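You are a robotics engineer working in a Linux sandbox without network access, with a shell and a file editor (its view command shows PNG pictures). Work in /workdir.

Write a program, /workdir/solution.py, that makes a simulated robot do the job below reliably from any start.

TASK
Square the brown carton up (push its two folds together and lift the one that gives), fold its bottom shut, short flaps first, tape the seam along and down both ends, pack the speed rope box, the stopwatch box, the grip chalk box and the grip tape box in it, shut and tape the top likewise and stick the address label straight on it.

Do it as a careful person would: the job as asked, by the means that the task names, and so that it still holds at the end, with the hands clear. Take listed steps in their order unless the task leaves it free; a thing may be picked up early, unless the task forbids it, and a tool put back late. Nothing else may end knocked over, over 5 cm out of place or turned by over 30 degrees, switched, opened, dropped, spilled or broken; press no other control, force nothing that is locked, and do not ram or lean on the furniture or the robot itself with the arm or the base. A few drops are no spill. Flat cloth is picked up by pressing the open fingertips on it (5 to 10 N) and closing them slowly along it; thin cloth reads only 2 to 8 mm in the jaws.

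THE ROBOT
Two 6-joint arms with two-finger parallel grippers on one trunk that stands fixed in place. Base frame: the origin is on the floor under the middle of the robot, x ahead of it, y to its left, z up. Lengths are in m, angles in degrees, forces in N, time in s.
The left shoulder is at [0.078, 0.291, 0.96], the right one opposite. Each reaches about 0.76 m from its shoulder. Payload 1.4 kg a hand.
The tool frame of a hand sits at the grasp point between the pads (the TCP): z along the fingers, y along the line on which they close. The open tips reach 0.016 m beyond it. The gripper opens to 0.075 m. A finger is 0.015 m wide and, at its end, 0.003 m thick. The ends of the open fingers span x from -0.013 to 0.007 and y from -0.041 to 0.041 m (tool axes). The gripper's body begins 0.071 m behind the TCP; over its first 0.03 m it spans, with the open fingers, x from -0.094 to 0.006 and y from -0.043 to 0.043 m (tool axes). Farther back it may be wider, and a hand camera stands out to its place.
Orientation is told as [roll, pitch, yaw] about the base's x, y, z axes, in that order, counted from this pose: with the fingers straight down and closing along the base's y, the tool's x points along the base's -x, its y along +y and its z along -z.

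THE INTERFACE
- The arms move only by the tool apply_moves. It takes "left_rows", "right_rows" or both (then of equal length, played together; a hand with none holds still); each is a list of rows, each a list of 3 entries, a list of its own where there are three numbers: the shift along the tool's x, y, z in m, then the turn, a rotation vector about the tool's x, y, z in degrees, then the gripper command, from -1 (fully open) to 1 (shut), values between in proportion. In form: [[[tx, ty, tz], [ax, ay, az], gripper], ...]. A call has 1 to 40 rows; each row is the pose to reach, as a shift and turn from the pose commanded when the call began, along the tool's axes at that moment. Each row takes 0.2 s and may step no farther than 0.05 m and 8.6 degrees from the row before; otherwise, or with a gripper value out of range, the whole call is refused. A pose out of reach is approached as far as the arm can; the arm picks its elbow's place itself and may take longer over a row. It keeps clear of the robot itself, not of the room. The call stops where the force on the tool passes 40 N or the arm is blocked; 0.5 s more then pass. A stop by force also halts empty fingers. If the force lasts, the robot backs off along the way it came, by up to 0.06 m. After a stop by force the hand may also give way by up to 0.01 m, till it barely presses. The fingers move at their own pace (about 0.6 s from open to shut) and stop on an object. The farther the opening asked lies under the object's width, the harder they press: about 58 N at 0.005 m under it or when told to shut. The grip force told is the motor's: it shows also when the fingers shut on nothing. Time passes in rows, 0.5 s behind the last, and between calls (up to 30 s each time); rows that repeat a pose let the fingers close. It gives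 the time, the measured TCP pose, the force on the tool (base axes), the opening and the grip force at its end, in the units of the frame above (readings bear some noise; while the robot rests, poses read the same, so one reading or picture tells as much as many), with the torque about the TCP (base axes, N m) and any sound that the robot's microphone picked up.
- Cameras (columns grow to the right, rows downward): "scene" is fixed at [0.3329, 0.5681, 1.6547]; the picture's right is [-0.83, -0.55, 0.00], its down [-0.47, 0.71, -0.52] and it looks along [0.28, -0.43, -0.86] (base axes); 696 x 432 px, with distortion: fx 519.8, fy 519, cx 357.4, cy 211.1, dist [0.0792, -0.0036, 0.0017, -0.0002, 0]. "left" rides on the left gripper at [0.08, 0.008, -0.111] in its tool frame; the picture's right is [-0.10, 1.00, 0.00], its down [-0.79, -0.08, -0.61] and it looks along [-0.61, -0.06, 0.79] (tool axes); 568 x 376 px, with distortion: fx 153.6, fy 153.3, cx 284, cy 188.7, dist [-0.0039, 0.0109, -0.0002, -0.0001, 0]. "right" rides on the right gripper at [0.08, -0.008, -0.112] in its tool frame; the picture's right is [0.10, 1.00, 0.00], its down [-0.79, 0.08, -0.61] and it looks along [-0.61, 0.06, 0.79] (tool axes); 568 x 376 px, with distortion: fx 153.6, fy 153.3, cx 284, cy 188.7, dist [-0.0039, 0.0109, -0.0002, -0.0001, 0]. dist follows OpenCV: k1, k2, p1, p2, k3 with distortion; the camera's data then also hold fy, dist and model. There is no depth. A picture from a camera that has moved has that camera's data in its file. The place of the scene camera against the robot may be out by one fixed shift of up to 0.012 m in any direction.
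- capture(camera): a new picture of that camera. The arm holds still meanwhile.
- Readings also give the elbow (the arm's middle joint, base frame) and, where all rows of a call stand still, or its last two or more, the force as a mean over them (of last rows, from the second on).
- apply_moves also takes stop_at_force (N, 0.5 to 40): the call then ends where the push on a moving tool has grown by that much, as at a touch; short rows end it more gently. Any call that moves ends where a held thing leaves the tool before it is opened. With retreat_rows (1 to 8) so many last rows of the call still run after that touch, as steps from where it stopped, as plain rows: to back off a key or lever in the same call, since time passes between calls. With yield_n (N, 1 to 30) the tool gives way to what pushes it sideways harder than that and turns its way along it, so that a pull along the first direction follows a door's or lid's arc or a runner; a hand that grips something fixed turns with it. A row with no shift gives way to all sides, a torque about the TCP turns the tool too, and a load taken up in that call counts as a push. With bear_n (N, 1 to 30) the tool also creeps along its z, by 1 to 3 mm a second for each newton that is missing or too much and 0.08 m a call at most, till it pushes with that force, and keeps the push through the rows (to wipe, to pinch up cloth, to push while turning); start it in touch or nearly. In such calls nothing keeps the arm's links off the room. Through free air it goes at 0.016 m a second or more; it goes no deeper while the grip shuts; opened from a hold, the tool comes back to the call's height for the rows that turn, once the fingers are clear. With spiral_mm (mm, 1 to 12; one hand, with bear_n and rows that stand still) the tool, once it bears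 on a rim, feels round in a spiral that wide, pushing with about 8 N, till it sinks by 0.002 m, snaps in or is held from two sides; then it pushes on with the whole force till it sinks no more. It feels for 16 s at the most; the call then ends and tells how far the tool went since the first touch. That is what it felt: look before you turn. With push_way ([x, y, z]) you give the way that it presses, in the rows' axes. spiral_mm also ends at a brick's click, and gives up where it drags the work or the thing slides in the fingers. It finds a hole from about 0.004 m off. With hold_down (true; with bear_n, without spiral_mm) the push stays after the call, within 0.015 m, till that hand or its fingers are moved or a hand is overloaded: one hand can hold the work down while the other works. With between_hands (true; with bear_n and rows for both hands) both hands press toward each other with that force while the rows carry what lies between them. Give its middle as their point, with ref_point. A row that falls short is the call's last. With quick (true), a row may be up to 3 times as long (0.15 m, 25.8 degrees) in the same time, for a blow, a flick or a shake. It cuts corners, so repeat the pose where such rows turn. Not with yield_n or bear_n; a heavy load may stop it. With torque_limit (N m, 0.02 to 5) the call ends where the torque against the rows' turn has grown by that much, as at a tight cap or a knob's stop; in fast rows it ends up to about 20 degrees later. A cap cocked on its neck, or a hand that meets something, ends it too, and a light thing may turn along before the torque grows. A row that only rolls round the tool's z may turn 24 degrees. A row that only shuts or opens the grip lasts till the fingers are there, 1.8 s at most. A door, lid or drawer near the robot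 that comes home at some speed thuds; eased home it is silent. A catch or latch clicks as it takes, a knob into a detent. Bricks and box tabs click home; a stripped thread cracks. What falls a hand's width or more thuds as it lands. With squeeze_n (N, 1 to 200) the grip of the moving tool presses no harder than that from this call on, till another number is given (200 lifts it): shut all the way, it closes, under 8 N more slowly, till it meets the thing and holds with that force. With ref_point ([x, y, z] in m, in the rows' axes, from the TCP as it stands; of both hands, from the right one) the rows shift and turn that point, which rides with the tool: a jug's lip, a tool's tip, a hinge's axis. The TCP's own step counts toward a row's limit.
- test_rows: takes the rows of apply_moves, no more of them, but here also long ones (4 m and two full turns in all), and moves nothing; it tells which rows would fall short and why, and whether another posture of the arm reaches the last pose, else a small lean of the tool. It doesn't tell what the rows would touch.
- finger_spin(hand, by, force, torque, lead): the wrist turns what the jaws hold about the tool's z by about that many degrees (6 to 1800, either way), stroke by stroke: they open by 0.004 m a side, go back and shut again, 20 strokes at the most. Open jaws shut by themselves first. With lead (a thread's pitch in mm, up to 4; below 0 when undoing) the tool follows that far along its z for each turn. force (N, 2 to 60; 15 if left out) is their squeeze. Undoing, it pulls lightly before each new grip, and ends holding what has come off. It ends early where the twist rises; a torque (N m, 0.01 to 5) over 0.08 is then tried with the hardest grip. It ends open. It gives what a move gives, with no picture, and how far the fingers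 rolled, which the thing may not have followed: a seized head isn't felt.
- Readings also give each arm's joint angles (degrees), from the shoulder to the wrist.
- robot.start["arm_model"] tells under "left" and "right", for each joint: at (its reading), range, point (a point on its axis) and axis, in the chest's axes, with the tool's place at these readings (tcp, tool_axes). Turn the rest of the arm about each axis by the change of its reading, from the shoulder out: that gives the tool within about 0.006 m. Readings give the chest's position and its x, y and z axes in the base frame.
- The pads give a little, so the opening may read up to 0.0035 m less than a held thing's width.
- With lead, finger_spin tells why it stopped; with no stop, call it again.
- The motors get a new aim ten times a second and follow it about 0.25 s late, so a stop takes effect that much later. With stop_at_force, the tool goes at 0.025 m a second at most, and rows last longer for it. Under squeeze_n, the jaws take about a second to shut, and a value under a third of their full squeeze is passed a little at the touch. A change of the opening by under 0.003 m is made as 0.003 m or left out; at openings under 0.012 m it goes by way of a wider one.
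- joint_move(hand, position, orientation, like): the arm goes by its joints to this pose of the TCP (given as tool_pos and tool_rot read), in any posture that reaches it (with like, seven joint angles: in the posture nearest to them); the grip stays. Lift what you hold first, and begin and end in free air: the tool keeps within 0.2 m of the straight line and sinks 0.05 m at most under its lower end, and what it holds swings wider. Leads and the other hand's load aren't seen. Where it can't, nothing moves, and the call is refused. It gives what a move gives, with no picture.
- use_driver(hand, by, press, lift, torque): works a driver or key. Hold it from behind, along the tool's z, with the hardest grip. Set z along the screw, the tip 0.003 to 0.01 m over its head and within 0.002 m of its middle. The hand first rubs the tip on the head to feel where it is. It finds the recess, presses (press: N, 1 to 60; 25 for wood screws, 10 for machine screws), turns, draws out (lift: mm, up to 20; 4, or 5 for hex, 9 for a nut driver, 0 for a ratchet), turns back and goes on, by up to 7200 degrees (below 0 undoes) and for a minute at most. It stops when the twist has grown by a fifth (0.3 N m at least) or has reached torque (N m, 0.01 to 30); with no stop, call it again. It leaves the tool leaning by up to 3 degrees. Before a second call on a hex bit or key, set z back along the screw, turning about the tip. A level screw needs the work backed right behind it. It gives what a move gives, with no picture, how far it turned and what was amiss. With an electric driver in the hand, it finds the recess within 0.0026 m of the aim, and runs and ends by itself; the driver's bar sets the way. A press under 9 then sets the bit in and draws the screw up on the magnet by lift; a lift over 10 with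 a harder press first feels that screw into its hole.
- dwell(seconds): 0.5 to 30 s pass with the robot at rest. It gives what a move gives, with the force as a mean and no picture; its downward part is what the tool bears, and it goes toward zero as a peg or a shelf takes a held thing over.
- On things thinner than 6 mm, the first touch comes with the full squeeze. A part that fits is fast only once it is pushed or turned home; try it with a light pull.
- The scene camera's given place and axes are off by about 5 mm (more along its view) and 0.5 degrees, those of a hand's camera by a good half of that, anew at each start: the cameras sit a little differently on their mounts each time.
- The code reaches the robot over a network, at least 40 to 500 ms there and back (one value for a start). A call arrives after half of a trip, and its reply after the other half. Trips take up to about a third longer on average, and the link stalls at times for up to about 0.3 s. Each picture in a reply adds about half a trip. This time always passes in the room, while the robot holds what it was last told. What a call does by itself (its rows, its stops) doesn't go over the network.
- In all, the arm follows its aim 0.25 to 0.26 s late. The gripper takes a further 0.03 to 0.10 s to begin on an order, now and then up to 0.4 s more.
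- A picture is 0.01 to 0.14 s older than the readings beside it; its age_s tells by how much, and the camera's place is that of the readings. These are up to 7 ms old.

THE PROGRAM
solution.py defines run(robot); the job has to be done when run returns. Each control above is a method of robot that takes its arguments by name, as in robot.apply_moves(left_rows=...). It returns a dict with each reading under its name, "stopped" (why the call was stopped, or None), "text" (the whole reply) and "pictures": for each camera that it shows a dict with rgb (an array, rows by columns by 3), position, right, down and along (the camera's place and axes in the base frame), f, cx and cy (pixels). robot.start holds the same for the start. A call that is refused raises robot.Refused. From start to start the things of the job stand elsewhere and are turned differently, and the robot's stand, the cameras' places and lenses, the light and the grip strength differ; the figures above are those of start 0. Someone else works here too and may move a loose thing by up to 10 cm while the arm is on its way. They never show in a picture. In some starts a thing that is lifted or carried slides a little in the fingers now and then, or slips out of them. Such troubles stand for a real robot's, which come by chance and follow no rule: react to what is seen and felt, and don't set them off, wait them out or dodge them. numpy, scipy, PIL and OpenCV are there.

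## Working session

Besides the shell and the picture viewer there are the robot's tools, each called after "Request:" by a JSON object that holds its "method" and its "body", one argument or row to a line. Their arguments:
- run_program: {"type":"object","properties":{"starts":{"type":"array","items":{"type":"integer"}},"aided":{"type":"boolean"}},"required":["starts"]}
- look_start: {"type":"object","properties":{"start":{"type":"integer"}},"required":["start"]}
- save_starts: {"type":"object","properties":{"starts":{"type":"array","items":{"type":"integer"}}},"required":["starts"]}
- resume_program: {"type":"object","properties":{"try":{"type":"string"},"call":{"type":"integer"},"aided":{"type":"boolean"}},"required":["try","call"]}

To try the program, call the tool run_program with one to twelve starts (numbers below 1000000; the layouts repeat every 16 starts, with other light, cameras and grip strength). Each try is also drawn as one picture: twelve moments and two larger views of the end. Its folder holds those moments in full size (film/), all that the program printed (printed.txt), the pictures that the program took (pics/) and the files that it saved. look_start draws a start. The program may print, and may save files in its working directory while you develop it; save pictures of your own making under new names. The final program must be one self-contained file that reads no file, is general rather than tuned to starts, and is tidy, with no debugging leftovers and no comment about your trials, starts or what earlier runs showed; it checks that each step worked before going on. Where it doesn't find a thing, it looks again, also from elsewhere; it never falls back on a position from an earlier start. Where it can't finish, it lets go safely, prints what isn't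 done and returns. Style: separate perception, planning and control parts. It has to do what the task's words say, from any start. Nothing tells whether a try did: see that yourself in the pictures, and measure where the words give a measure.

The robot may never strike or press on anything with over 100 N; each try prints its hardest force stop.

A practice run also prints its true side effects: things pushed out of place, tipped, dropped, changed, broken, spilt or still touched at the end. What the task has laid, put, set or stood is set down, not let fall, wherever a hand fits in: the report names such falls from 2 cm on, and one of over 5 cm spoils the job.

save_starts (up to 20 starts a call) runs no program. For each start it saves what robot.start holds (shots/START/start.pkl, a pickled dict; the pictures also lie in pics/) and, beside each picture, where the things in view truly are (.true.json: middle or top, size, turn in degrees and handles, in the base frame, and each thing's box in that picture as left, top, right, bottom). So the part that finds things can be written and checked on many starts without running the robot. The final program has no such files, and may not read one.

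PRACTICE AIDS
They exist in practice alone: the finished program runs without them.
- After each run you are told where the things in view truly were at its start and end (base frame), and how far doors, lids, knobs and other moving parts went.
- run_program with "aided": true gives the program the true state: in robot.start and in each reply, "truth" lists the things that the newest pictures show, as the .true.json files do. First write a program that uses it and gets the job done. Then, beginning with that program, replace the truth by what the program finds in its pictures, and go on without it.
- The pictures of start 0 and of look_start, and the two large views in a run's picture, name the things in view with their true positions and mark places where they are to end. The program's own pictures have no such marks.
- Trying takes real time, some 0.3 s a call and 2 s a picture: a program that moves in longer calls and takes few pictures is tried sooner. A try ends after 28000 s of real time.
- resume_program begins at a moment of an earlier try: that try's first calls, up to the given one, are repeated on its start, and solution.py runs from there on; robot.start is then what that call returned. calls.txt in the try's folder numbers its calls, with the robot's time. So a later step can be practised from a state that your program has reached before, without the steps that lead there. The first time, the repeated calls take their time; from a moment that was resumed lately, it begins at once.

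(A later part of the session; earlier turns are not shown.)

```bash
cd /workdir; sed -n 260,620p dev/src/40_skills*
```

```text
    hands.move("right", Way(hands.target("right"), 0.045) + (0.02 * squaring.along + 0.03 * Z))


def break_open(worker):
    """While the carton only tilts and does not open, the fingertips stay as far apart as they were."""
    hands, squaring = worker.hands, take_by_the_folds(worker)
    lead, flat = functools.partial(lead_fold, hands, squaring), squaring.FLAT

    def span():
        return np.linalg.norm(hands.pose("left").at(TIP) - hands.pose("right").at(TIP))

    hands.together(*[squaring.raising(flat, force) for force in np.arange(2, 9, 0.5)], speed=0.04)
    for force in (15, 21, 27):
        lead(flat, flat, 9)
        squaring.floor -= (hands.lag("left") + hands.lag("right")) @ squaring.along / 2 * squaring.along
        lead(flat, flat, 9)
        wide = span()
        lead(flat, 10, 9)
        lead(10, 10, force, rest=3)
        lead(10, 38, force)
        if span() < wide - 0.01:
            lead(38, 78)
            leave_the_fold(hands, squaring, 78, 35)
            break
        lead(38, flat, 8)
    else:
        lead(flat, flat, 0)
    hands.move("left", Way(push=FREE), squaring.stop(0.03) + 0.05 * Z)
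    worker.look("carton", *worker.carton.sheared(30, 3).likely_upsets())


def overbend_folds(worker):
    """The creases keep more than half of their greatest bend."""
    hands, squaring = worker.hands, take_by_the_folds(worker)
    for start, goal in itertools.pairwise(np.linspace(squaring.start, 95, 3)):
        lead_fold(hands, squaring, start, goal)
    hands.move("right", squaring.overbending(100), speed=0.04, rest=3)
    hands.move("left", Way(push=FREE), squaring.stop(0.06) + 0.07 * Z, squaring.stop(0.16) + 0.18 * Z)
    hands.move("right", *[squaring.overbending(shear) for shear in np.linspace(100, 136, 8)[1:]], speed=0.04, rest=6)
    leave_the_fold(hands, squaring, 136, 88)
    worker.look("carton", *worker.carton.sheared(80, 3).likely_upsets())


def creasing_needs(lying, standing):
    erecting = Erecting(lying, standing)
    moments = [{"right": way} for way in erecting.ways()[2::2]]
    for hand, side in SIDE.items():
        holder = Way(side_pinch(standing, OTHER[hand], 2 + side), SHUT)
        moments += [{hand: short_flap_push(standing, hand, aside).way(angle, 0, *off), OTHER[hand]: holder}
                    for aside, angle, *off in ((0, 0, 0.06, 0.04), (ASIDE, 5), (ASIDE, 45), (0, 60), (0, 140))]
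    return [standing, erecting.tilted(33, 1, 0)], moments


def stand_on_its_head(worker):
    hands, lying = worker.hands, worker.carton
    wish = Carton(Pose((max(0.455, mat_front(worker) + 0.075), -0.06, UPSIDE_DOWN), rz(-90)), lying.shear)
    standing = worker.planner.station("carton", wish, functools.partial(creasing_needs, lying), (0, -8, 8, 16))
    erecting = Erecting(lying, standing)
    worker.park("left")
    worker.go(right=erecting.approach()[0])
    hands.move("right", *erecting.approach()[1:], speed=0.05, rest=2)
    worker.close_on_flap("right", 8, 0.045)
    hands.load["right"] = 0.7, FREE
    hands.move("right", *erecting.ways()[:2], speed=0.06)
    worker.close_on_flap("right", 20, 0.03)
    hands.move("right", *erecting.ways()[2:], speed=0.08, rest=2)
    hands.load["right"] = None
    hands.move("right", Way(), rest=2)
    worker.look("carton", standing, lying)


def square_up(worker):
    flat, turns = worker.carton, (0, -10, 10, -20, 20)
    wish = flat.varied(0, 0, wrap(-90 - flat.pose.yaw) * 0.7)
    make_room(worker, wish, squaring_needs, turns)

    def act():
        if worker.carton.shear < 15:
            bring(worker, wish, squaring_needs, drag_flat, turns, 0.6)
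            break_open(worker)
        else:
            (overbend_folds if worker.carton.shear < 66 else stand_on_its_head)(worker)

    worker.until(lambda: worker.carton.stands(), act, "square the carton up", 14)


# =====================================================================================
# The job: folding the flaps
# =====================================================================================

def look_at_flaps(worker, expected):
    """Looks at the carton, whose flaps should now stand at these angles, or else about where they were."""
    carton = worker.carton
    ranges = {wall: (min(angle, carton.upper[wall]) - 10, min(90, max(angle, carton.upper[wall]) + 20))
              for wall, angle in expected.items()}
    return worker.look("carton", carton.folded(expected), carton, flaps=ranges)


def swing(hands, pushes, start, goal, holder=None, most=0.5):
    """Turns flaps step by step, pushing the harder the more they lag, and returns how far they went.

    A hand that holds the carton pushes back."""
    sign, angles, moments = np.sign(goal - start), dict.fromkeys(pushes, start), dict.fromkeys(pushes, 0.15)
    holding = hands.push[holder][:3] if holder else None
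    for _ in range(int(abs(goal - start) / 10) + 8):
        pace = min(sign * goal, sign * np.mean(list(angles.values())) + 14)
        ahead = {hand: sign * min(pace, sign * angle + 14) for hand, angle in angles.items()}
        ways = {hand: push.way(ahead[hand], moments[hand]) for hand, push in pushes.items()}
        if holder:
            ways[holder] = Way(push=holding - ways[OTHER[holder]].push * (1, 1, 0))
        hands.together(ways, speed=0.04)
        for hand, push in pushes.items():
            angles[hand] = push.angle(hands.pose(hand), ahead[hand])
            moments[hand] = np.clip(moments[hand] + 0.008 * sign * (ahead[hand] - angles[hand]), 0.1, most)
        held_up = max(np.linalg.norm(hands.lag(hand)) for hand in pushes) > 0.03
        if held_up or all(sign * (goal - angle) < 5 for angle in angles.values()):
            break
    return angles


def crease_short_flap(worker, hand):
    """One hand holds the open tube by a long flap; the other overbends a short flap, so that it stays about shut.

    Until a short flap stands between the long ones, a push at its middle would shear the tube: it begins at the held wall."""
    hands, holder, wall, held = worker.hands, OTHER[hand], 1 - SIDE[hand], 2 + SIDE[hand]
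    if holder not in worker.pinching:
        worker.pinch(holder, side_pinch(worker.carton, holder, held), 0.06 * Z, WIDE, 20)
        hands.move(holder, Way(push=-2 * Z))
    if hand in worker.pinching:
        worker.unpinch(hand, 0.06 * Z - 0.02 * SIDE[hand] * Y, (0.015, 0.03, 0.045, 0.06))
        worker.look("carton")
    carton = worker.carton
    square, start, aside = carton.sheared(90, held), carton.upper[wall], max(carton.upper[::2]) < 25
    push = short_flap_push(square, hand)
    first = short_flap_push(carton.sheared(85, held), hand, ASIDE) if aside else push

    def ease_off(path, *angles):
        hands.together(*[{hand: path.way(angle), holder: Way(push=-2 * Z)} for angle in angles], speed=0.05)

    worker.go(**{hand: first.way(start, gap=0.06, beyond=0.04 * (start < 30))})
    hands.move(hand, first.way(start, gap=0.018), speed=0.06)
    hands.settle(hand)
    if aside:
        if swing(hands, {hand: first}, start, 50, holder, 0.4)[hand] < 33:
            ease_off(first, start)
            hands.move(hand, first.way(start, gap=0.04))
            return let_tube_relax(worker, holder)
        start = 26
        ease_off(first, 35, start)
        hands.move(hand, first.way(start, gap=0.012), push.way(start, gap=0.012), speed=0.06, rest=2)
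    swing(hands, {hand: push}, start, 140, holder)
    ease_off(push, 110, 90, 75)
    hands.move(hand, push.way(70, gap=0.06))
    worker.things["carton"] = square
    look_at_flaps(worker, {wall: 80})


def let_tube_relax(worker, holder):
    """Lifted off the mat, a tube that has been sheared too far springs back."""
    hands, carton = worker.hands, worker.carton
    hands.move(holder, Way(hands.target(holder)) + 0.02 * Z, Way(hands.target(holder), push=-2 * Z), speed=0.05, rest=2)
    worker.look("carton", *[carton.sheared(shear, 2 - SIDE[holder]) for shear in (80, 90, 100)], flaps={0: (0, 20), 2: (0, 20)})


def press_top_short_flaps(worker):
    """The hands fold the short flaps against each other; on one that is folded already, a hand holds the carton in place."""
    hands, pushes = worker.hands, top_short_flap_pushes(worker.carton)
    starts = {hand: worker.carton.upper[1 - SIDE[hand]] for hand in HANDS}
    holder = next((hand for hand in HANDS if starts[hand] > 45), None)
    worker.go(**{hand: push.way(starts[hand], gap=0.025) + 0.06 * Z for hand, push in pushes.items()})
    hands.together({hand: push.way(starts[hand], gap=0.012) for hand, push in pushes.items()}, speed=0.06, rest=2)
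    hands.settle(*HANDS, within=0.004)
    if holder:
        hands.move(holder, pushes[holder].way(80, 0.15), pushes[holder].way(105, 0.3), speed=0.04)
    swing(hands, {hand: push for hand, push in pushes.items() if hand != holder}, min(starts.values()), 128, holder)
    hands.together(*[flaps_pushed(pushes, angle) for angle in (105, 85, 70)], speed=0.05)
    hands.together(flaps_pushed(pushes, 65, gap=0.05))
    look_at_flaps(worker, {0: 74, 2: 74})


def turned_flap(carton, wall, angle):
    pose = end_pinch(carton, wall, angle)
    return Way(pose, push=-4 * Z * (angle > 0), at=pose.local(carton.pose.at(-0.075, 0, 0.05)))


def end_pinching(carton, wall):
    """The left hand's pose at the end of a long flap as it stands, and from where it comes."""
    angle = carton.upper[wall]
    back = 0.045 * carton.hinge(wall).R @ rx(-angle) @ Z - 0.03 * carton.pose.R[:, 0] * (angle > -30)
    return end_pinch(carton, wall, angle), back


def turn_long_flap(worker, wall, bend):
    """The left hand turns a long flap over the short ones and keeps hold; for the first, the right hand holds these down."""
    hands, carton, start = worker.hands, worker.carton, worker.carton.upper[wall]
    worker.pinch("left", *end_pinching(carton, wall))
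    if start < -10:
        hands.move("left", *[turned_flap(carton, wall, angle) for angle in np.linspace(start, 0, 6)[1:]], spin=20, rest=2)
    if wall == 1:
        worker.things["carton"] = carton.folded({wall: max(start, 0)})
        worker.go(right=presser(carton) + 0.1 * Z)
        hands.move("right", presser(carton) + 0.03 * Z, presser(carton).pushing(-3 * Z), speed=0.06, rest=3)
    for angles in ((5, 10, 20), (30, 40), (50, 56, bend)):
        hands.move("left", *[turned_flap(carton, wall, max(angle, start)) for angle in angles], spin=20, rest=3)
    if wall == 1:
        hands.move("right", presser(carton) + (0.02 * Z - 0.01 * carton.pose.R[:, 1]), presser(carton) + 0.08 * Z, speed=0.08)
    worker.things["carton"] = carton.folded({wall: bend})


def crease_long_flap(worker, wall):
    """Let go, a long flap springs back by half of its greatest bend."""
    hands, carton = worker.hands, worker.carton
    turn_long_flap(worker, wall, 68)
    if wall == 1:
        hands.move("right", presser(carton) + (0.1 * Z - 0.15 * carton.pose.R[:, 1]), speed=0.08)
    hands.move("left", turned_flap(carton, wall, 38).pushing(FREE), spin=25, rest=2)
    worker.unpinch("left", 0.02 * Z - 0.055 * carton.pose.R[:, 0], (0.012, 0.025))
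    worker.things["carton"] = carton
    look_at_flaps(worker, {wall: 34, 0: 86, 2: 86})


def crease_spread_flap(worker):
    """A flap that has been spread springs back so far that it has to be shut all the way, to keep the short flaps down.

    The right fingertip takes it over from the left hand."""
    hands, carton, push = worker.hands, worker.carton, covering_push(worker.carton)
    turn_long_flap(worker, 1, 60)
    hands.move("right", push.way(57, gap=0.03), push.way(57), push.way(57, 0.18), speed=0.06, rest=2)
    worker.unpinch("left", off_the_end(carton, hands.target("left")), (0.012,))
    hands.move("right", push.way(70, 0.3), push.way(80, 0.35), push.way(92, 0.48), speed=0.04, rest=2)
    hands.move("right", push.way(70, 0.1), push.way(50), push.way(30), push.way(30, gap=0.02, beyond=0.04), speed=0.05)
    worker.things["carton"] = carton
    look_at_flaps(worker, {1: 28, 0: 84, 2: 84})


def flap_shutting(carton, hand):
    """A fingertip's way from above to a creased long flap, and on with it until it is shut."""
    push, start = long_flap_pushes(carton)[hand], min(carton.upper[2 + SIDE[hand]], 70) - 3
    shutting = [push.way(start + share * (92 - start), 0.5 * share) for share in np.linspace(0.1, 1, 6)]
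    return [push.way(start, gap=0.015) + 0.04 * Z, push.way(start, gap=0.012)] + shutting


def flap_scooping(carton):
    """The right fingertip's way in under the last flap."""
    push, angle = long_flap_pushes(carton)["right"], carton.upper[3]
    return [push.way(angle - 38, beyond=0.04), push.way(angle - 38), push.way(angle - 15)]


def crease_last_flap(worker):
    """The right fingertip brings the last flap up and over; the left one presses the first flap shut and so holds the carton."""
    hands, carton, pushes = worker.hands, worker.carton, long_flap_pushes(worker.carton)
    (above, before, touching, *shutting), (outside, under, at) = flap_shutting(carton, "left"), flap_scooping(carton)
    worker.go(left=above, right=outside)
    hands.together({"left": before, "right": under}, {"left": touching, "right": at}, speed=0.05)
    swing(hands, {"right": pushes["right"]}, min(carton.upper[3] - 15, -20), -5, most=0.25)
    hands.move("left", *shutting, speed=0.04, rest=2)
    if hands.lag("left")[2] > 0.008 or swing(hands, {"right": pushes["right"]}, -5, 88, most=0.45)["right"] < 65:
        raise Failed("the flap did not go down")
    hands.together(flaps_pushed(pushes, 92, 0.48), speed=0.04, rest=3)
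    hands.together(flaps_pushed(pushes, 70, 0.1), flaps_pushed(pushes, 50), flaps_pushed(pushes, 30), speed=0.05)
    hands.together(shifted(flaps_pushed(pushes, 28, gap=0.03), 0.02 * Z))
    look_at_flaps(worker, {1: 37, 3: 31})


def press_long_flaps(worker):
    hands, pushes = worker.hands, long_flap_pushes(worker.carton)
    start = min(worker.carton.upper[1::2]) - 3
    worker.go(**shifted(flaps_pushed(pushes, start, gap=0.015), 0.04 * Z))
    hands.together(flaps_pushed(pushes, start, gap=0.012), speed=0.06, rest=2)
    for angle, moment in ((start + 7, 0.1), (max(45, start + 15), 0.25), (60, 0.32), (75, 0.33), (92, 0.4)):
        hands.together(flaps_pushed(pushes, angle, moment), speed=0.04)
    hands.together(flaps_pushed(pushes, 70), flaps_pushed(pushes, 50), speed=0.05)
    hands.together(shifted(flaps_pushed(pushes, 45, gap=0.03), 0.02 * Z))
    look_at_flaps(worker, {1: 48, 3: 48})


def taping_needs(carton):
    taping = Taping(carton, GUN_TAPING_GRASP)
    first, second = [Taping.APPROACH[1], Taping.FIRST_HALF[-1]], [Taping.SECOND_HALF[1], Taping.LAST_WALL[-1], Taping.CUT[-1]]
    guns = [Gun(taping.way(*row).pose @ GUN_TAPING_GRASP.inverse()) for row in Taping.APPROACH + Taping.leaving(62)[:1]]
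    return [carton] + guns, taping.moments(second, steadying(carton)) + taping.moments(first, astride(carton, 90))


def sealing_needs(carton, bend):
    shapes, moments = taping_needs(carton)
    moments += [{"left": Way(end_pinch(carton, 1, angle), SHUT), "right": presser(carton)} for angle in (0, bend)]
    return shapes, moments + [flaps_pushed(long_flap_pushes(carton), angle) for angle in (28, 92)]


def sealing_place(worker):
    return worker.carton.put(max(0.487, mat_front(worker) + 0.09), -0.065, -31)


def crease_bottom_flaps(worker):
    for wall in (1, 3):
        worker.until(lambda: worker.carton.upper[wall] > 18, lambda: crease_long_flap(worker, wall), "fold a long flap")


def crease_top_flaps(worker):
    worker.until(lambda: worker.carton.upper[1] > 18, lambda: crease_spread_flap(worker), "fold a long flap")
    worker.until(lambda: worker.carton.upper[3] > 22, lambda: crease_last_flap(worker), "fold the last flap")


def fold_bottom(worker):
    for hand, side in SIDE.items():
        worker.until(lambda: worker.carton.upper[1 - side] > 62, lambda: crease_short_flap(worker, hand), "fold a short flap", 5)

    def hold(carton):
        return {"left": Way(side_pinch(carton, "left", 3), SHUT)}

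    def needs(carton):
        shapes, moments = sealing_needs(carton, 68)
        return shapes, moments + [{"left": Way(end_pinch(carton, 3, angle), SHUT)} for angle in (0, 68)] + [hold(carton)]

    bring(worker, sealing_place(worker), needs, functools.partial(tow, holds=[hold], weight=0), SEALING_TURNS, 1)
    crease_bottom_flaps(worker)
    worker.until(lambda: min(worker.carton.upper[1::2]) > 41, lambda: press_long_flaps(worker), "press the long flaps down")


def top_folding_needs(carton):
    shapes, moments = sealing_needs(carton, 60)
    short, (spread, back), turned = top_short_flap_pushes(carton), end_pinching(carton, 1), end_pinch(carton, 1, 60)
    moments += [flaps_pushed(short, 0, gap=0.012), flaps_pushed(short, 128), {"left": Way(spread, SHUT)},
                {"left": Way(spread, 0.05) + back}]
    moments += [{"left": Way(turned) + shift, "right": covering_push(carton).way(57)}
                for shift in (FREE, off_the_end(carton, turned))]
    moments += [{"left": astride(carton, 25, True), "right": long_flap_pushes(carton)["right"].way(90)}]
    return shapes, moments + [{"right": way} for way in flap_scooping(carton)[:2] + [Way(towing_pinch(carton), SHUT)]]


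def fold_top(worker):
    bring(worker, sealing_place(worker), top_folding_needs, tow_upright, SEALING_TURNS, 1)
    worker.until(lambda: min(worker.carton.upper[::2]) > 50, lambda: press_top_short_flaps(worker), "fold the short flaps")
    crease_top_flaps(worker)


# =====================================================================================
# The job: taping
# =====================================================================================

GUN_JAWS, GUN_HANDLE = 0.06, 0.0217


def take_gun(worker, grasp):
    if "right" not in worker.cargo:
        worker.pick("right", "tape gun", Way(grasp, GUN_JAWS), GUN_HANDLE, 200, -(worker.things["tape gun"].pose @ grasp).R[:, 2])


def put_gun(worker, place):
    worker.carry("right", place, GUN_JAWS)
    worker.look("tape gun", hands=["right"], views=[worker.picture("right")])


def shift_gun(worker, place, what):
    def there():
        gun = worker.things["tape gun"]
        return gun is not None and gun.pose.gap(place.pose)[0] < 0.015 and gun.pose.gap(place.pose)[1] < 8

    def act():
        take_gun(worker, GUN_CARRYING_GRASP)
        put_gun(worker, place)
```

```bash
cd /workdir; sed -n 620,1050p dev/src/40_skills*; cat dev/src/60_job.py
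```

```text
        put_gun(worker, place)

    worker.until(there, act, what, 4)


def gun_needs(gun):
    grasps = (GUN_CARRYING_GRASP, GUN_TAPING_GRASP, GUN_TAPING_GRASP @ Pose(-0.09 * Z))
    return [gun], [{"right": Way(gun.pose @ grasp, GUN_JAWS)} for grasp in grasps]


def lay_gun_ready(worker):
    """Turns the gun on the table, so that the hand can take it the other way round."""
    gun, planner = worker.things["tape gun"], worker.planner
    if planner.merit("tape gun", gun, gun_needs) < 0.5:
        wish = gun.put(max(min(gun.pose.p[0], 0.46), mat_front(worker) + 0.08), min(gun.pose.p[1], mat_right(worker) - 0.14), 58)
        shift_gun(worker, planner.station("tape gun", wish, gun_needs, (0, -6, 6, -12, 12)), "lay the tape gun ready")


def bring_flaps_together(worker):
    """Flaps that stand too far apart for the left hand's span are brought down one after the other."""
    hands, carton, start = worker.hands, worker.carton, min(worker.carton.upper[1], 70) - 3
    above, *shutting = flap_shutting(carton, "right")
    worker.go(right=above)
    hands.move("right", *shutting, speed=0.04, rest=2)
    if np.linalg.norm(hands.lag("right")) > 0.014:
        raise Failed("the fingertip slipped off the flap")
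    worker.things["carton"] = carton.folded({3: 90})
    worker.go(left=astride(carton, start, True) + (0.04 * Z + 0.01 * carton.pose.R[:, 1]))
    hands.move("left", astride(carton, start, True) + 0.008 * carton.pose.R[:, 1], speed=0.05)
    hands.move("left", *[astride(carton, start + share * (90 - start), True, 7 * share) for share in np.linspace(0, 1, 8)],
               speed=0.04, rest=2)
    hands.follow(left=[Way(push=holding_down(carton))], right=[Way(push=FREE)], rest=2)
    hands.move("right", long_flap_pushes(carton)["right"].way(90, gap=0.05) + 0.03 * Z, speed=0.08)


def press_flaps_together(worker):
    hands, carton = worker.hands, worker.carton
    start = min(np.mean(carton.upper[1::2]), 80) - 3
    worker.go(left=astride(carton, start) + 0.04 * Z)
    hands.move("left", astride(carton, start) + 0.005 * Z, speed=0.05)
    stages = ((45, 0.15), (55, 0.3), (65, 0.55), (75, 0.75), (85, 0.9), (90, 1))
    hands.move("left", *[astride(carton, max(angle, start)).pushing(share * holding_down(carton)) for angle, share in stages],
               speed=0.04, rest=3)


def hold_flaps_shut(worker):
    (press_flaps_together if min(worker.carton.upper[1::2]) > 40 else bring_flaps_together)(worker)
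    held_up = worker.hands.lag("left")[2] < -0.012
    if held_up or min(worker.look("carton", worker.carton.folded(SHUT_FLAPS), flaps={1: (0, 90), 3: (0, 90)}).upper[1::2]) < 78:
        raise Failed("the long flaps did not go down")


def run_gun_along(worker):
    """The tape rips as it unrolls, about once in 27 mm, and snaps when it is cut. Returns whether it was laid in one piece."""
    hands, carton = worker.hands, worker.carton

    def play(force, *stages):
        for rows in stages:
            hands.together(*taping.moments(rows, Way(push=force)), speed=0.04, rest=2)

    def sounds():
        heard, hands.heard = hands.heard, []
        return [sound for sound in heard if sound in ("rip", "snap")]

    worker.go(right=Taping(carton, worker.cargo["right"].grasp).way(*Taping.APPROACH[0]))
    taping = Taping(carton, worker.check_cargo("right", [worker.picture(hand) for hand in HANDS]))
    sounds()
    play(holding_down(carton), Taping.APPROACH, Taping.FIRST_WALL[:1], Taping.FIRST_WALL[1:])
    if sounds()[-1:] != ["rip"]:
        raise Failed("the tape did not stick")
    play(holding_down(carton), Taping.FIRST_HALF)
    over, beside = hands.target("left"), steadying(carton)
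    back, up, aside = [over + carton.pose.R @ step for step in ((-0.02, 0, 0.004), (-0.035, 0.01, 0.018), (-0.035, 0.055, 0.025))]
    hands.move("left", Way(push=0.15 * holding_down(carton)), Way(back, push=FREE), up, Way(aside, SHUT), beside + 0.025 * Z,
               speed=0.08)
    hands.move("left", beside.pushing(FREE), beside, speed=0.05, rest=2)
    play(beside.push, Taping.SECOND_HALF, Taping.LAST_WALL[:3], Taping.LAST_WALL[3:])
    in_one_piece = sounds()[:7] == ["rip"] * 7
    for row in Taping.CUT:
        play(beside.push, [row])
        if "snap" in sounds():
            break
    play(beside.push, Taping.leaving(row[2]))
    hands.move("left", Way(push=FREE), beside + 0.06 * Z)
    return in_one_piece


def tape_seam(worker, crease_flaps):
    """The tape counts as laid once it has both sounded and looked right."""
    tries, heard, seen = itertools.count(), False, False

    def lay_tape():
        bring(worker, sealing_place(worker), taping_needs, slide_by_the_sides, SEALING_TURNS, 0.6 if next(tries) else 0)
        crease_flaps(worker)
        lay_gun_ready(worker)
        worker.park("right")
        hold_flaps_shut(worker)
        take_gun(worker, GUN_TAPING_GRASP)
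        worker.hands.shift("right", 0.06 * Z, rest=2)
        return run_gun_along(worker)

    def put_gun_down():
        if "right" in worker.cargo:
            worker.park("left")
            put_gun(worker, worker.cargo["right"].origin)

    def act():
        nonlocal heard, seen
        put_gun_down()
        heard = heard or lay_tape()
        put_gun_down()
        heard = seen = heard and worker.sees_tape()

    worker.until(lambda: seen, act, "tape the seam", 5)
    worker.things["carton"] = worker.carton.folded(SHUT_FLAPS).but(taped=True)


def tape_bottom(worker):
    tape_seam(worker, crease_bottom_flaps)


def tape_top(worker):
    tape_seam(worker, crease_top_flaps)


def return_gun(worker):
    shift_gun(worker, worker.homes["tape gun"], "put the tape gun back")


# =====================================================================================
# The job: turning the carton over and packing it
# =====================================================================================

def turned_over(carton):
    """The carton that rests on its shut end, seen from its other end."""
    return Carton(carton.pose @ Pose(FREE, ry(180)), 180 - carton.shear, lower=(90,) * 4)


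def tumbling_needs(carton):
    shapes, moments = [], []
    while carton.pose.R[2, 2] > -0.7:
        tumble = Tumble(carton, carton)
        shapes += [tumble.turned(0), tumble.turned(45)]
        moments += [tumble.hold(angle) for angle in (0, 90)]
        carton = tumble.turned(90)
    upright = turned_over(carton)
    moments += [flaps_pushed(spreading_pushes(upright), angle) for angle in (0, -124)]
    return shapes + [upright.folded({1: -110, 3: -110})], moments


def tumbling_place(worker):
    carton = worker.carton
    x, y, _ = vec(max(0.45, mat_front(worker) + 0.075), -0.07, 0) - carton.pose.at(Tumble.CENTRE)
    return carton.varied(x, y, -carton.heading)


def tumble_once(worker):
    hands, carton = worker.hands, worker.carton
    tumble = Tumble(carton, worker.planner.station("carton", tumbling_place(worker), tumbling_needs))
    take_by_the_sides(worker, functools.partial(tumble.hold, 0, 0))
    hands.load.update(left=(0.45, TIP), right=(0.45, TIP))
    hands.together(*[tumble.hold(angle, 0.012) for angle in (0, 10, 20, 30, 40, 50, 60, 70, 80, 85)], speed=0.06, rest=2)
    worker.things["carton"] = tumble.turned(90)
    leave_the_sides(worker, functools.partial(tumble.hold, 90, 0))
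    worker.look("carton", tumble.turned(90), tumble.turned(0), carton)


def spread_long_flaps(worker):
    hands, pushes = worker.hands, spreading_pushes(worker.carton)
    start = max(worker.carton.upper[1::2])
    worker.go(**flaps_pushed(pushes, start, gap=0.002, beyond=0.067))
    hands.together(flaps_pushed(pushes, start, gap=0.009, beyond=0.027), flaps_pushed(pushes, start, gap=0.009), speed=0.05)
    swing(hands, pushes, start, -124)
    hands.together(flaps_pushed(pushes, -100, 0.1), flaps_pushed(pushes, -75), flaps_pushed(pushes, -60),
                   flaps_pushed(pushes, -60, gap=0.03, beyond=0.017), speed=0.05)
    look_at_flaps(worker, {1: -62, 3: -62})


def turn_over(worker):
    bring(worker, tumbling_place(worker), tumbling_needs, slide_by_the_sides, content=1)
    worker.until(lambda: worker.carton.pose.R[2, 2] < -0.9, lambda: tumble_once(worker), "turn the carton over", 5)
    worker.things["carton"] = turned_over(worker.carton)
    worker.until(lambda: max(worker.carton.upper[1::2]) < -45, lambda: spread_long_flaps(worker), "spread the long flaps")


def taking_needs(box):
    way = Way(box.pose @ Packing.grasp(box), WIDE)
    return [box], [{"right": way}]


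def handing_needs(box):
    shapes, moments = taking_needs(box)
    return shapes, moments + [{"left": Way(box.pose @ box_grasp(box, 0, 0.02, -15), WIDE)}]


def facing_ahead(box):
    return box.put(*box.pose.p[:2], wrap(box.pose.yaw, 180))


def hand_over(worker, name):
    """Brings a box to where the right hand can take it as it is to be packed."""
    def spot():
        wish = box_at(worker, name, max(0.38, mat_front(worker) + 0.05), worker.carton.pose.p[1] + 0.235, 0)
        return worker.planner.station(name, wish, handing_needs, (0, 15, 30, -15))

    shift_box(worker, name, spot, lambda box: worker.planner.merit(name, facing_ahead(box), taking_needs) > 0.25, 8)


def take_box(worker, name):
    hand_over(worker, name)
    if name not in worker.packed:
        box = worker.things[name] = facing_ahead(worker.things[name])
        worker.pick("right", name, Way(Packing.grasp(box), WIDE), box.size[1], box.squeeze)
        worker.hands.shift("right", 0.03 * Z)


def put_in(worker):
    hands, cargo = worker.hands, worker.cargo["right"]
    worker.go(right=Packing(worker.carton, worker.packed).descent(cargo.thing, cargo.grasp)[0])
    views = [worker.picture("right"), worker.view("left", worker.carton.corners(), [])]
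    packing = Packing(worker.look("carton", hands=["left"], views=views), worker.packed)
    *above, floor = packing.descent(cargo.thing, worker.check_cargo("right", views))
    worker.park("left")
    hands.move("right", *above, speed=0.08, rest=2)
    hands.settle("right")
    hands.lower("right", floor)
    worker.release("right", None)
    on_others = hands.pose("right").p[2] > floor.pose.p[2] + 0.015
    worker.stow(cargo.thing.but(pose=packing.place(cargo.thing, 0.035 * on_others)))
    hands.set_jaws("right", cargo.width + 0.011)
    hands.move("right", Way(hands.target("right")) + 0.025 * Z, *packing.way_out())
    worker.look_inside()


def shove_rope(worker):
    hands, packing = worker.hands, Packing(worker.carton, worker.packed)
    ways = packing.shove()
    worker.pinch("left", packing_pinch(worker.carton), 0.05 * Z)
    worker.go(right=ways[0])
    hands.move("right", *ways[1:3], speed=0.06, rest=2)
    hands.move("right", *ways[3:5], speed=0.03, rest=2)
    hands.move("right", ways[5], *packing.way_out(0.012))
    worker.unpinch("left", 0.04 * Z + 0.04 * worker.carton.pose.R[:, 1])
    worker.look_inside()


def part_boxes(worker):
    """Opens the jaws between two boxes, to make room for the last."""
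    hands, packing = worker.hands, Packing(worker.carton, worker.packed)
    above, between = packing.parting()
    worker.go(right=packing.way_out()[-1])
    worker.park("left")
    hands.move("right", Way(jaws=SHUT), packing.way_out()[0], above, speed=0.08, rest=3)
    hands.settle("right")
    if packing.gap()[1] > 0.01 and hands.lower("right", between):
        hands.set_jaws("right", *np.arange(0.015, 0.076, 0.006))
        hands.move("right", Way(jaws=0.05))
    hands.move("right", *packing.way_out())
    worker.look_inside()


def packing_needs(carton):
    packing, moments = Packing(carton), [{"right": Way(towing_pinch(carton), SHUT)}]
    for name in Packing.ORDER[:3]:
        box = Box(name, carton.pose)
        moments += [{"right": packing.descent(box, Packing.grasp(box))[k]} for k in (1, -1)]
    return [carton], moments + [{"right": way, "left": Way(packing_pinch(carton), SHUT)} for way in packing.shove()[2:5:2]]


def pack(worker):
    def packing():
        return Packing(worker.carton, worker.packed)

    def place_carton():
        wish = worker.carton.put(max(0.42, mat_front(worker) + 0.06), max(mat_right(worker) + 0.11, -0.26), 0)
        bring(worker, wish, packing_needs, tow_upright, (0, 8, -8, 16), 1)
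        return worker.carton.pose

    def act():
        nonlocal place
        if max(np.divide(worker.carton.pose.gap(place), (0.035, 12))) > 1:
            if worker.cargo:
                worker.put_back(*worker.cargo)
            place = place_carton()
        put_in(worker) if worker.cargo else take_box(worker, name)

    place = place_carton()
    for name in itertools.filterfalse(lambda name: name in worker.packed, Packing.ORDER * 2):  # twice, should one get out again
        with contextlib.suppress(Failed):  # without room on the floor, a box comes to rest on the others
            if name == Packing.CHALK:
                worker.until(lambda: packing().room_beside_rope() > 0.094, lambda: shove_rope(worker),
                             "shove the rope to the wall")
            if name == Packing.WATCH:
                worker.until(lambda: packing().gap()[1] > 0.072, lambda: part_boxes(worker), "part the boxes", 2)
        worker.until(lambda: name in worker.packed, act, f"pack the {name}", 8)


# =====================================================================================
# The job: the label
# =====================================================================================

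def label_taking(label):
    """The right hand at the label that stands out of the feeder, and on its way back."""
    stages = ((0, 0), (0.02, 0.003), (0.05, 0.008), (0.09, 0.02))
    return [Way(label.pose @ label_grasp(25) + label.pose.R @ (-far, 0, high), SHUT) for far, high in stages]


def labelling_needs(worker, carton):
    place, taking = label_place(carton), [{"right": way} for way in label_taking(worker.things["label feeder"].label())]
    laying = {"right": Way(place @ label_grasp(35), SHUT), "left": label_press(place)}
    return [carton], [laying, side_hold(carton)], worker.planner.room_for([], taking)


def take_label(worker):
    hands, back = worker.hands, -worker.things["label feeder"].pose.R[:, 0]
    worker.go(right=Way(label_taking(worker.things["label feeder"].label())[0].pose, 0.03) + (0.05 * back + 0.06 * Z))
    label = worker.confirm("label feeder", "right").label()
    at, *away = label_taking(label)
    worker.descend("right", at.pose, 0.04 * back)
    worker.cargo["right"] = Cargo("address label", label, label_grasp(0), hands.grip("right", 15))
    hands.move("right", *away, speed=0.03, rest=2)
    if lies_there(label, [worker.picture("right")], worker.things["label feeder"].blocks()[:1]):
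        worker.release("right", None)
        raise Failed("the label stayed on the feeder")


def lay_label(worker):
    """The left fingertip tacks the label's free end down before the jaws let go."""
    hands, tilt = worker.hands, label_grasp(35) @ label_grasp(0).inverse()
    shown, views = Label(label_shown(worker.carton)), []
    worker.go(right=Way(shown.pose @ worker.cargo["right"].grasp, loose=True))
    for _ in range(2):
        views.append(worker.view("left", np.vstack([shown.corners()] * 4 + [worker.carton.corners()[:32]]), [], views,
                                 shown.pose.R[:, 2]))
    place = label_place(worker.look("carton", hands=["left"], views=views))
    pose = place @ tilt @ worker.check_cargo("right", views) + 0.008 * Z
    worker.go(right=Way(pose + 0.045 * Z, loose=True))
    worker.go(left=label_press(place) + (0.05 * Z + 0.06 * Y))
    worker.descend("right", pose, 0.035 * Z)
    hands.move("left", label_press(place) + 0.02 * Z, label_press(place), Way(push=-5 * Z), speed=0.05, rest=3)
    worker.release("right", Label(place))
    hands.set_jaws("right", 0.012)
    hands.move("right", pose - 0.03 * place.R[:, 0], speed=0.03)
    hands.shift("right", 0.08 * Z - 0.03 * Y)
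    worker.park("right")


def press_label(worker):
    hands, place = worker.hands, worker.things["address label"].pose
    if hands.target("left").gap(label_press(place).pose)[0] > 0.03:
        worker.go(left=label_press(place) + 0.04 * Z)
    for x, y in ((0, 0), (-0.028, 0.015), (-0.028, -0.015), (0.03, -0.015), (0.03, 0.015)):
        hands.move("left", Way(push=FREE), Way(hands.target("left")) + 0.012 * Z, label_press(place, x, y) + 0.012 * Z,
                   label_press(place, x, y), Way(push=-5 * Z), speed=0.05, rest=2)
    hands.move("left", Way(push=FREE), label_press(place) + 0.07 * Z)
    return worker.look("address label")


def stick_label(worker):
    pressed = []

    def laid():
        label = worker.things.get("address label")
        return label is not None and worker.carton.surrounds(label.pose.p) and label.pose.p[2] > worker.carton.pose.p[2] + 0.04

    wish = worker.carton.put(*worker.carton.pose.p[:2], 0)
    bring(worker, wish, functools.partial(labelling_needs, worker), slide_by_the_sides, (0, -10, 10, -20, 20), 0.8)
    worker.until(laid, lambda: (lay_label if worker.cargo else take_label)(worker), "lay the label on", 6)
    worker.until(lambda: pressed, lambda: pressed.append(press_label(worker)), "press the label down", 2)
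    if abs(wrap(pressed[0].pose.yaw - worker.carton.heading, 180)) > 6:
        raise Failed("the label is not straight")


# =====================================================================================
# The job as a whole
# =====================================================================================

STEPS = (("finding the things", Worker.survey), ("squaring the carton up", square_up), ("folding the bottom shut", fold_bottom),
         ("taping the bottom", tape_bottom), ("turning the carton over", turn_over), ("packing the boxes", pack),
         ("folding the top shut", fold_top), ("taping the top", tape_top), ("putting the tape gun back", return_gun),
         ("sticking the label on", stick_label))


def run(robot):
    worker = Worker(robot)
    for k, (_, step) in enumerate(STEPS):
        try:
            step(worker)
        except Exception as trouble:
            print(f"Stopped: {trouble}. Not done: {', '.join(what for what, _ in STEPS[k:])}.")
            break
    worker.finish()
```

```bash
cd /workdir; cat dev/src/30_control.py
```

```text
# =====================================================================================
# Control: motion of the two hands
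# =====================================================================================

class Hands:
    """Moves the hands along paths of true poses, making up for the joints' offsets, give and friction."""

    FRICTION, LOAD_FRICTION = vec(0.45, 0.33, 0.3, 0.75, 0.7, 0.75), 0.17
    STIFFNESS, GREATEST_GIVE = np.radians(vec(80, 80, 80, 10, 10, 10)), vec(9.6, 9.6, 9.6, 13, 25, 13)

    def __init__(self, robot):
        self.robot, self.reading, self.heard = robot, robot.start, []
        self.arms = {hand: Arm(hand) for hand in HANDS}
        self.sent = {hand: self.read_pose(hand) for hand in HANDS}
        self.jaws = {hand: WIDE for hand in HANDS}
        self.load = {hand: None for hand in HANDS}
        self.aim, self.lead, self.trim, self.push = {}, {}, {}, {}
        self.calm_at = dict.fromkeys(HANDS, 0.0)
        for hand, arm in self.arms.items():
            arm.mount = arm.nominal_mount = self.sent[hand].inverse() @ Camera(robot.start["pictures"][hand]).pose
            self.aim_at_rest(hand)

    # ---- readings

    def call(self, control, **arguments):
        reply = getattr(self.robot, control)(**arguments)
        if "left_tool_pos" in reply:
            self.reading = reply
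        self.heard += [word for line in re.findall(r"heard: (.*)", reply["text"]) for word in re.findall(r"\w+", line)]
        return reply

    def read_pose(self, hand):
        return Pose(self.reading[hand + "_tool_pos"], from_rpy(*self.reading[hand + "_tool_rot"]))

    def readings(self, hand):
        return np.delete(np.array(self.reading[hand + "_joint angles"], float), 2)

    def opening(self, hand):
        return self.reading[hand + "_width"]

    def torques(self, hand, angles, wrench):
        """The joints' torques that exert this wrench and bear what the hand carries."""
        arm = self.arms[hand]
        if self.load[hand]:
            weight, centre = self.load[hand]
            wrench = wrench + weight * np.r_[Z, np.cross(arm.tool(angles).R @ centre, Z)]
        return arm.jacobian(angles).T @ wrench

    def angles(self, hand):
        """The joints' true angles."""
        arm = self.arms[hand]
        angles = self.readings(hand) + arm.offsets
        return angles - arm.FLEX * (arm.weight(angles) + self.torques(hand, angles, self.push[hand]))

    def pose(self, hand):
        """Where the tool truly is."""
        return self.arms[hand].tool(self.angles(hand))

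    def target(self, hand):
        """Where the tool was last told to be."""
        return self.arms[hand].tool(self.aim[hand])

    def lag(self, hand):
        """By how much the fingertips fall short of their target."""
        return self.target(hand).at(TIP) - self.pose(hand).at(TIP)

    def picture(self, hand):
        """A view from a hand's camera, with the robot's own parts marked in it. A stretched arm takes time to come to rest."""
        if self.reading["clock"] < self.calm_at[hand]:
            self.call("dwell", seconds=2)
        view, arm, other = View(self.call("capture", camera=hand)["pictures"][hand], hand), self.arms[hand], OTHER[hand]
        view.angles, view.pose = self.angles(hand) - arm.offsets, self.pose(hand) @ arm.mount
        view.hidden = gripper_mask(view, arm, self.opening(hand))
        own = arm_balls(arm, self.angles(hand), self.opening(hand))[-11:]
        view.mark_robot(np.vstack([own, arm_balls(self.arms[other], self.angles(other), self.opening(other))]))
        return view

    # ---- motion

    def aim_at_rest(self, hand):
        self.lead[hand], self.trim[hand], self.push[hand] = np.zeros((3, 6))
        self.aim[hand] = self.angles(hand)

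    def order(self, hand, angles, wrench):
        """The readings to ask for, friction aside, to stand at these angles with this wrench; and the friction there."""
        arm, torques = self.arms[hand], self.torques(hand, angles, wrench)
        borne = arm.weight(angles) + torques
        return (angles - arm.offsets + arm.FLEX * borne + torques / self.STIFFNESS,
                self.FRICTION + self.LOAD_FRICTION * abs(borne) / self.STIFFNESS)

    def bearable(self, hand, angles, wrench):
        """As much of the wrench as the joints can exert without the robot taking the arm for blocked."""
        idle, friction = self.order(hand, angles, np.zeros(6))
        give = (1 + self.LOAD_FRICTION) * abs(self.order(hand, angles, wrench)[0] - idle)
        return wrench / max(1, (give / (self.GREATEST_GIVE - friction)).max())

    def play(self, tracks, rest=1, **options):
        """Plays tracks of (angles, jaws, wrench), one entry a row, for one hand or both together."""
        rows, stretched = {}, [hand for hand in tracks if min(self.aim[hand][2], *(row[0][2] for row in tracks[hand])) < 45]
        for hand, track in tracks.items():
            arm, lead, trim = self.arms[hand], self.lead[hand], self.trim[hand]
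            last, rows[hand] = self.order(hand, self.aim[hand], self.push[hand])[0], []
            for angles, jaws, wrench in track + track[-1:] * rest:
                order, friction = self.order(hand, angles, wrench)
                lead = np.clip(lead + 6 * (order - last), -friction, friction)
                trim, last = trim * np.exp(-abs(order - last) / 12), order
                rows[hand].append((arm.nominal(np.clip(order + lead + trim, arm.LOW + 0.3, arm.HIGH - 0.3)), jaws))
            self.aim[hand], self.lead[hand], self.trim[hand], self.push[hand] = angles, lead, trim, wrench
        rows = [dict(zip(tracks, row)) for row in zip(*rows.values())]
        while rows:
            rows = self.spaced(rows)
            rows = self.send(rows[:40], options) + rows[40:]
        self.calm_at.update(dict.fromkeys(stretched, self.reading["clock"] + 1.5))

    def spaced(self, rows):
        """The rows, with as many put between them as it takes to keep the steps short."""
        spaced, last = [], dict(self.sent)
        for row in rows:
            parts = int(max(max(np.divide(last[hand].gap(pose), (0.048, 8.3))) for hand, (pose, _) in row.items())) + 1
            spaced += [{hand: (last[hand].blend(pose, k / parts), jaws) for hand, (pose, jaws) in row.items()}
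                       for k in range(1, parts + 1)]
            last.update({hand: pose for hand, (pose, _) in row.items()})
        return spaced

    def send(self, rows, options):
        """Makes one call. Returns the rows that are left if it was stopped for a thing that has not really left the jaws."""
        arguments, openings = {}, {hand: self.opening(hand) for hand in HANDS}
        rows = [{hand: row.get(hand, (self.sent[hand], self.jaws[hand])) for hand in rows[0]} for row in rows]
        for hand in rows[0]:
            back = self.sent[hand].inverse()
            moves = [(back @ row[hand][0], np.clip(1 - 2 * row[hand][1] / WIDE, -1, 1)) for row in rows]
            arguments[hand + "_rows"] = [[move.p.tolist(), rotvec(move.R).tolist(), float(grip)] for move, grip in moves]
            self.sent[hand], self.jaws[hand] = rows[-1][hand]
        try:
            reply = self.call("apply_moves", **arguments, **options)
            trouble = reply["stopped"] or "out of reach" in reply["text"] and "a pose was out of reach"
        except self.robot.Refused as refusal:
            trouble = str(refusal)
        if not trouble:
            return []
        standing = {hand: (self.sent[hand], self.jaws[hand]) for hand in HANDS if self.push[hand].any()}
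        for hand in HANDS:
            self.resync(hand)
        slip = re.search(r"row (\d+) \((\w+) hand\): the held thing left", trouble)
        if slip and self.opening(slip[2]) > 0.8 * openings[slip[2]] - 0.0001:
            return [standing | row for row in rows[min(int(slip[1]), len(rows) - 1):]]
        for hand in HANDS:
            self.aim_at_rest(hand)
        raise Failed(trouble)

    def resync(self, hand):
        """Makes the commanded pose known again after a call that ended early."""
        pose = self.read_pose(hand)
        with contextlib.suppress(self.robot.Refused):
            self.call("joint_move", hand=hand, position=pose.p.tolist(), orientation=to_rpy(pose.R).tolist(),
                      like=list(self.reading[hand + "_joint angles"]))
        self.sent[hand] = pose

    def follow(self, speed=0.12, spin=30.0, rest=1, curved=False, options=None, **paths):
        """Moves through waypoints (poses or Ways), given per hand; both hands keep in step.

        Legs are straight, or with `curved` straight in joint space."""
        tracks = {hand: [] for hand in paths}
        state = {hand: (self.target(hand), self.aim[hand], self.jaws[hand], self.push[hand]) for hand in paths}
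        for ways in zip(*paths.values()):
            goal, count = {}, 1
            for hand, way in zip(paths, ways):
                way = way if isinstance(way, Way) else Way(way)
                before, angles_before, jaws, wrench_before = state[hand]
                pose = way.pose_for(self.arms[hand]) if way.pose else before
                angles = self.reach(hand, pose) if way.pose else angles_before
                wrench = wrench_before if way.push is None else np.r_[way.push, np.cross(pose.R @ way.at, way.push)]
                goal[hand] = (pose, angles, jaws if way.jaws is None else way.jaws, self.bearable(hand, angles, wrench))
                distance, angle = before.gap(pose)
                seconds = max(distance / speed, angle / spin, abs(angles - angles_before).max() / (1.5 * spin),
                              np.linalg.norm((wrench - wrench_before)[:3]) / 12)
                count = max(count, int(np.ceil(seconds / 0.2 - 1e-3)))
            for hand in paths:
                (a, qa, _, wa), (b, qb, jaws, wb) = state[hand], goal[hand]
                tracks[hand] += [(qa + t * (qb - qa) if curved or a is b else self.reach(hand, a.blend(b, t)),
                                  jaws, wa + t * (wb - wa)) for t in np.arange(1, count + 1) / count]
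            state = goal
        for hand, track in tracks.items():
            (before, _, _), (angles, jaws, wrench) = ([(self.aim[hand], 0, 0)] + track)[-2:]
            track[-1:-1] = [(before + t * (angles - before), jaws, wrench) for t in (0.6, 0.88) if rest]
        self.play(tracks, rest, **(options or {}))

    def reach(self, hand, pose):
        angles = self.arms[hand].solve(pose)
        if self.arms[hand].margin(angles) < -4:
            raise Failed(f"the {hand} hand cannot reach {np.round(pose.p, 3).tolist()}")
        return angles

    def move(self, hand, *waypoints, **settings):
        self.follow(**{hand: waypoints}, **settings)

    def together(self, *moments, **settings):
        """Moves through moments, each of which gives the waypoints of the hands by name."""
        self.follow(**{hand: [moment[hand] for moment in moments] for hand in moments[0]}, **settings)

    def shift(self, hand, by, **settings):
        self.move(hand, self.arms[hand].eased(self.target(hand) + by), **settings)

    def settle(self, *hands, within=0.002):
        """In free air, trims away what the hands are off their targets."""
        for _ in range(3):
            off = [hand for hand in hands if np.linalg.norm(self.lag(hand)) > within]
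            if not off:
                return
            for hand in off:
                error, friction = self.aim[hand] - self.angles(hand), self.order(hand, self.aim[hand], self.push[hand])[1]
                way, astray = np.sign(error), abs(error) > 0.12
                ahead = np.clip(way * (self.lead[hand] + self.trim[hand] + error), 0.8 * friction, friction + 1.5)
                self.lead[hand] = np.where(astray, way * friction, self.lead[hand])
                self.trim[hand] = np.where(astray, way * (ahead - friction), self.trim[hand])
            self.follow(**{hand: [Way()] for hand in off})

    def relieve(self, hand):
        """Stops the hand pressing on whatever holds it off its target; returns whether anything did."""
        lag = self.lag(hand)
        if np.linalg.norm(lag) > 0.008:
            self.move(hand, Way(self.target(hand) - lag + 0.002 * unit(lag), push=FREE), speed=0.05, rest=2)
        return np.linalg.norm(lag) > 0.008

    def lower(self, hand, way):
        """Goes to a waypoint bit by bit, and stays where something bears the hand first; returns whether it got there."""
        start, goal = self.target(hand), way.pose_for(self.arms[hand])
        for share in np.linspace(0, 1, 2 + int(start.gap(goal)[0] / 0.011))[1:]:
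            self.move(hand, start.blend(goal, share), speed=0.04, rest=2)
            if self.lag(hand)[2] < -0.007 and self.relieve(hand):
                return False
        return True

    def set_jaws(self, hand, *openings):
        self.move(hand, *[Way(jaws=opening) for opening in openings], rest=3)

    def grip(self, hand, squeeze):
        """Shuts the jaws with this force and returns the opening at which they stopped."""
        self.move(hand, Way(jaws=SHUT), rest=6, options={"squeeze_n": squeeze})
        return self.opening(hand)
```

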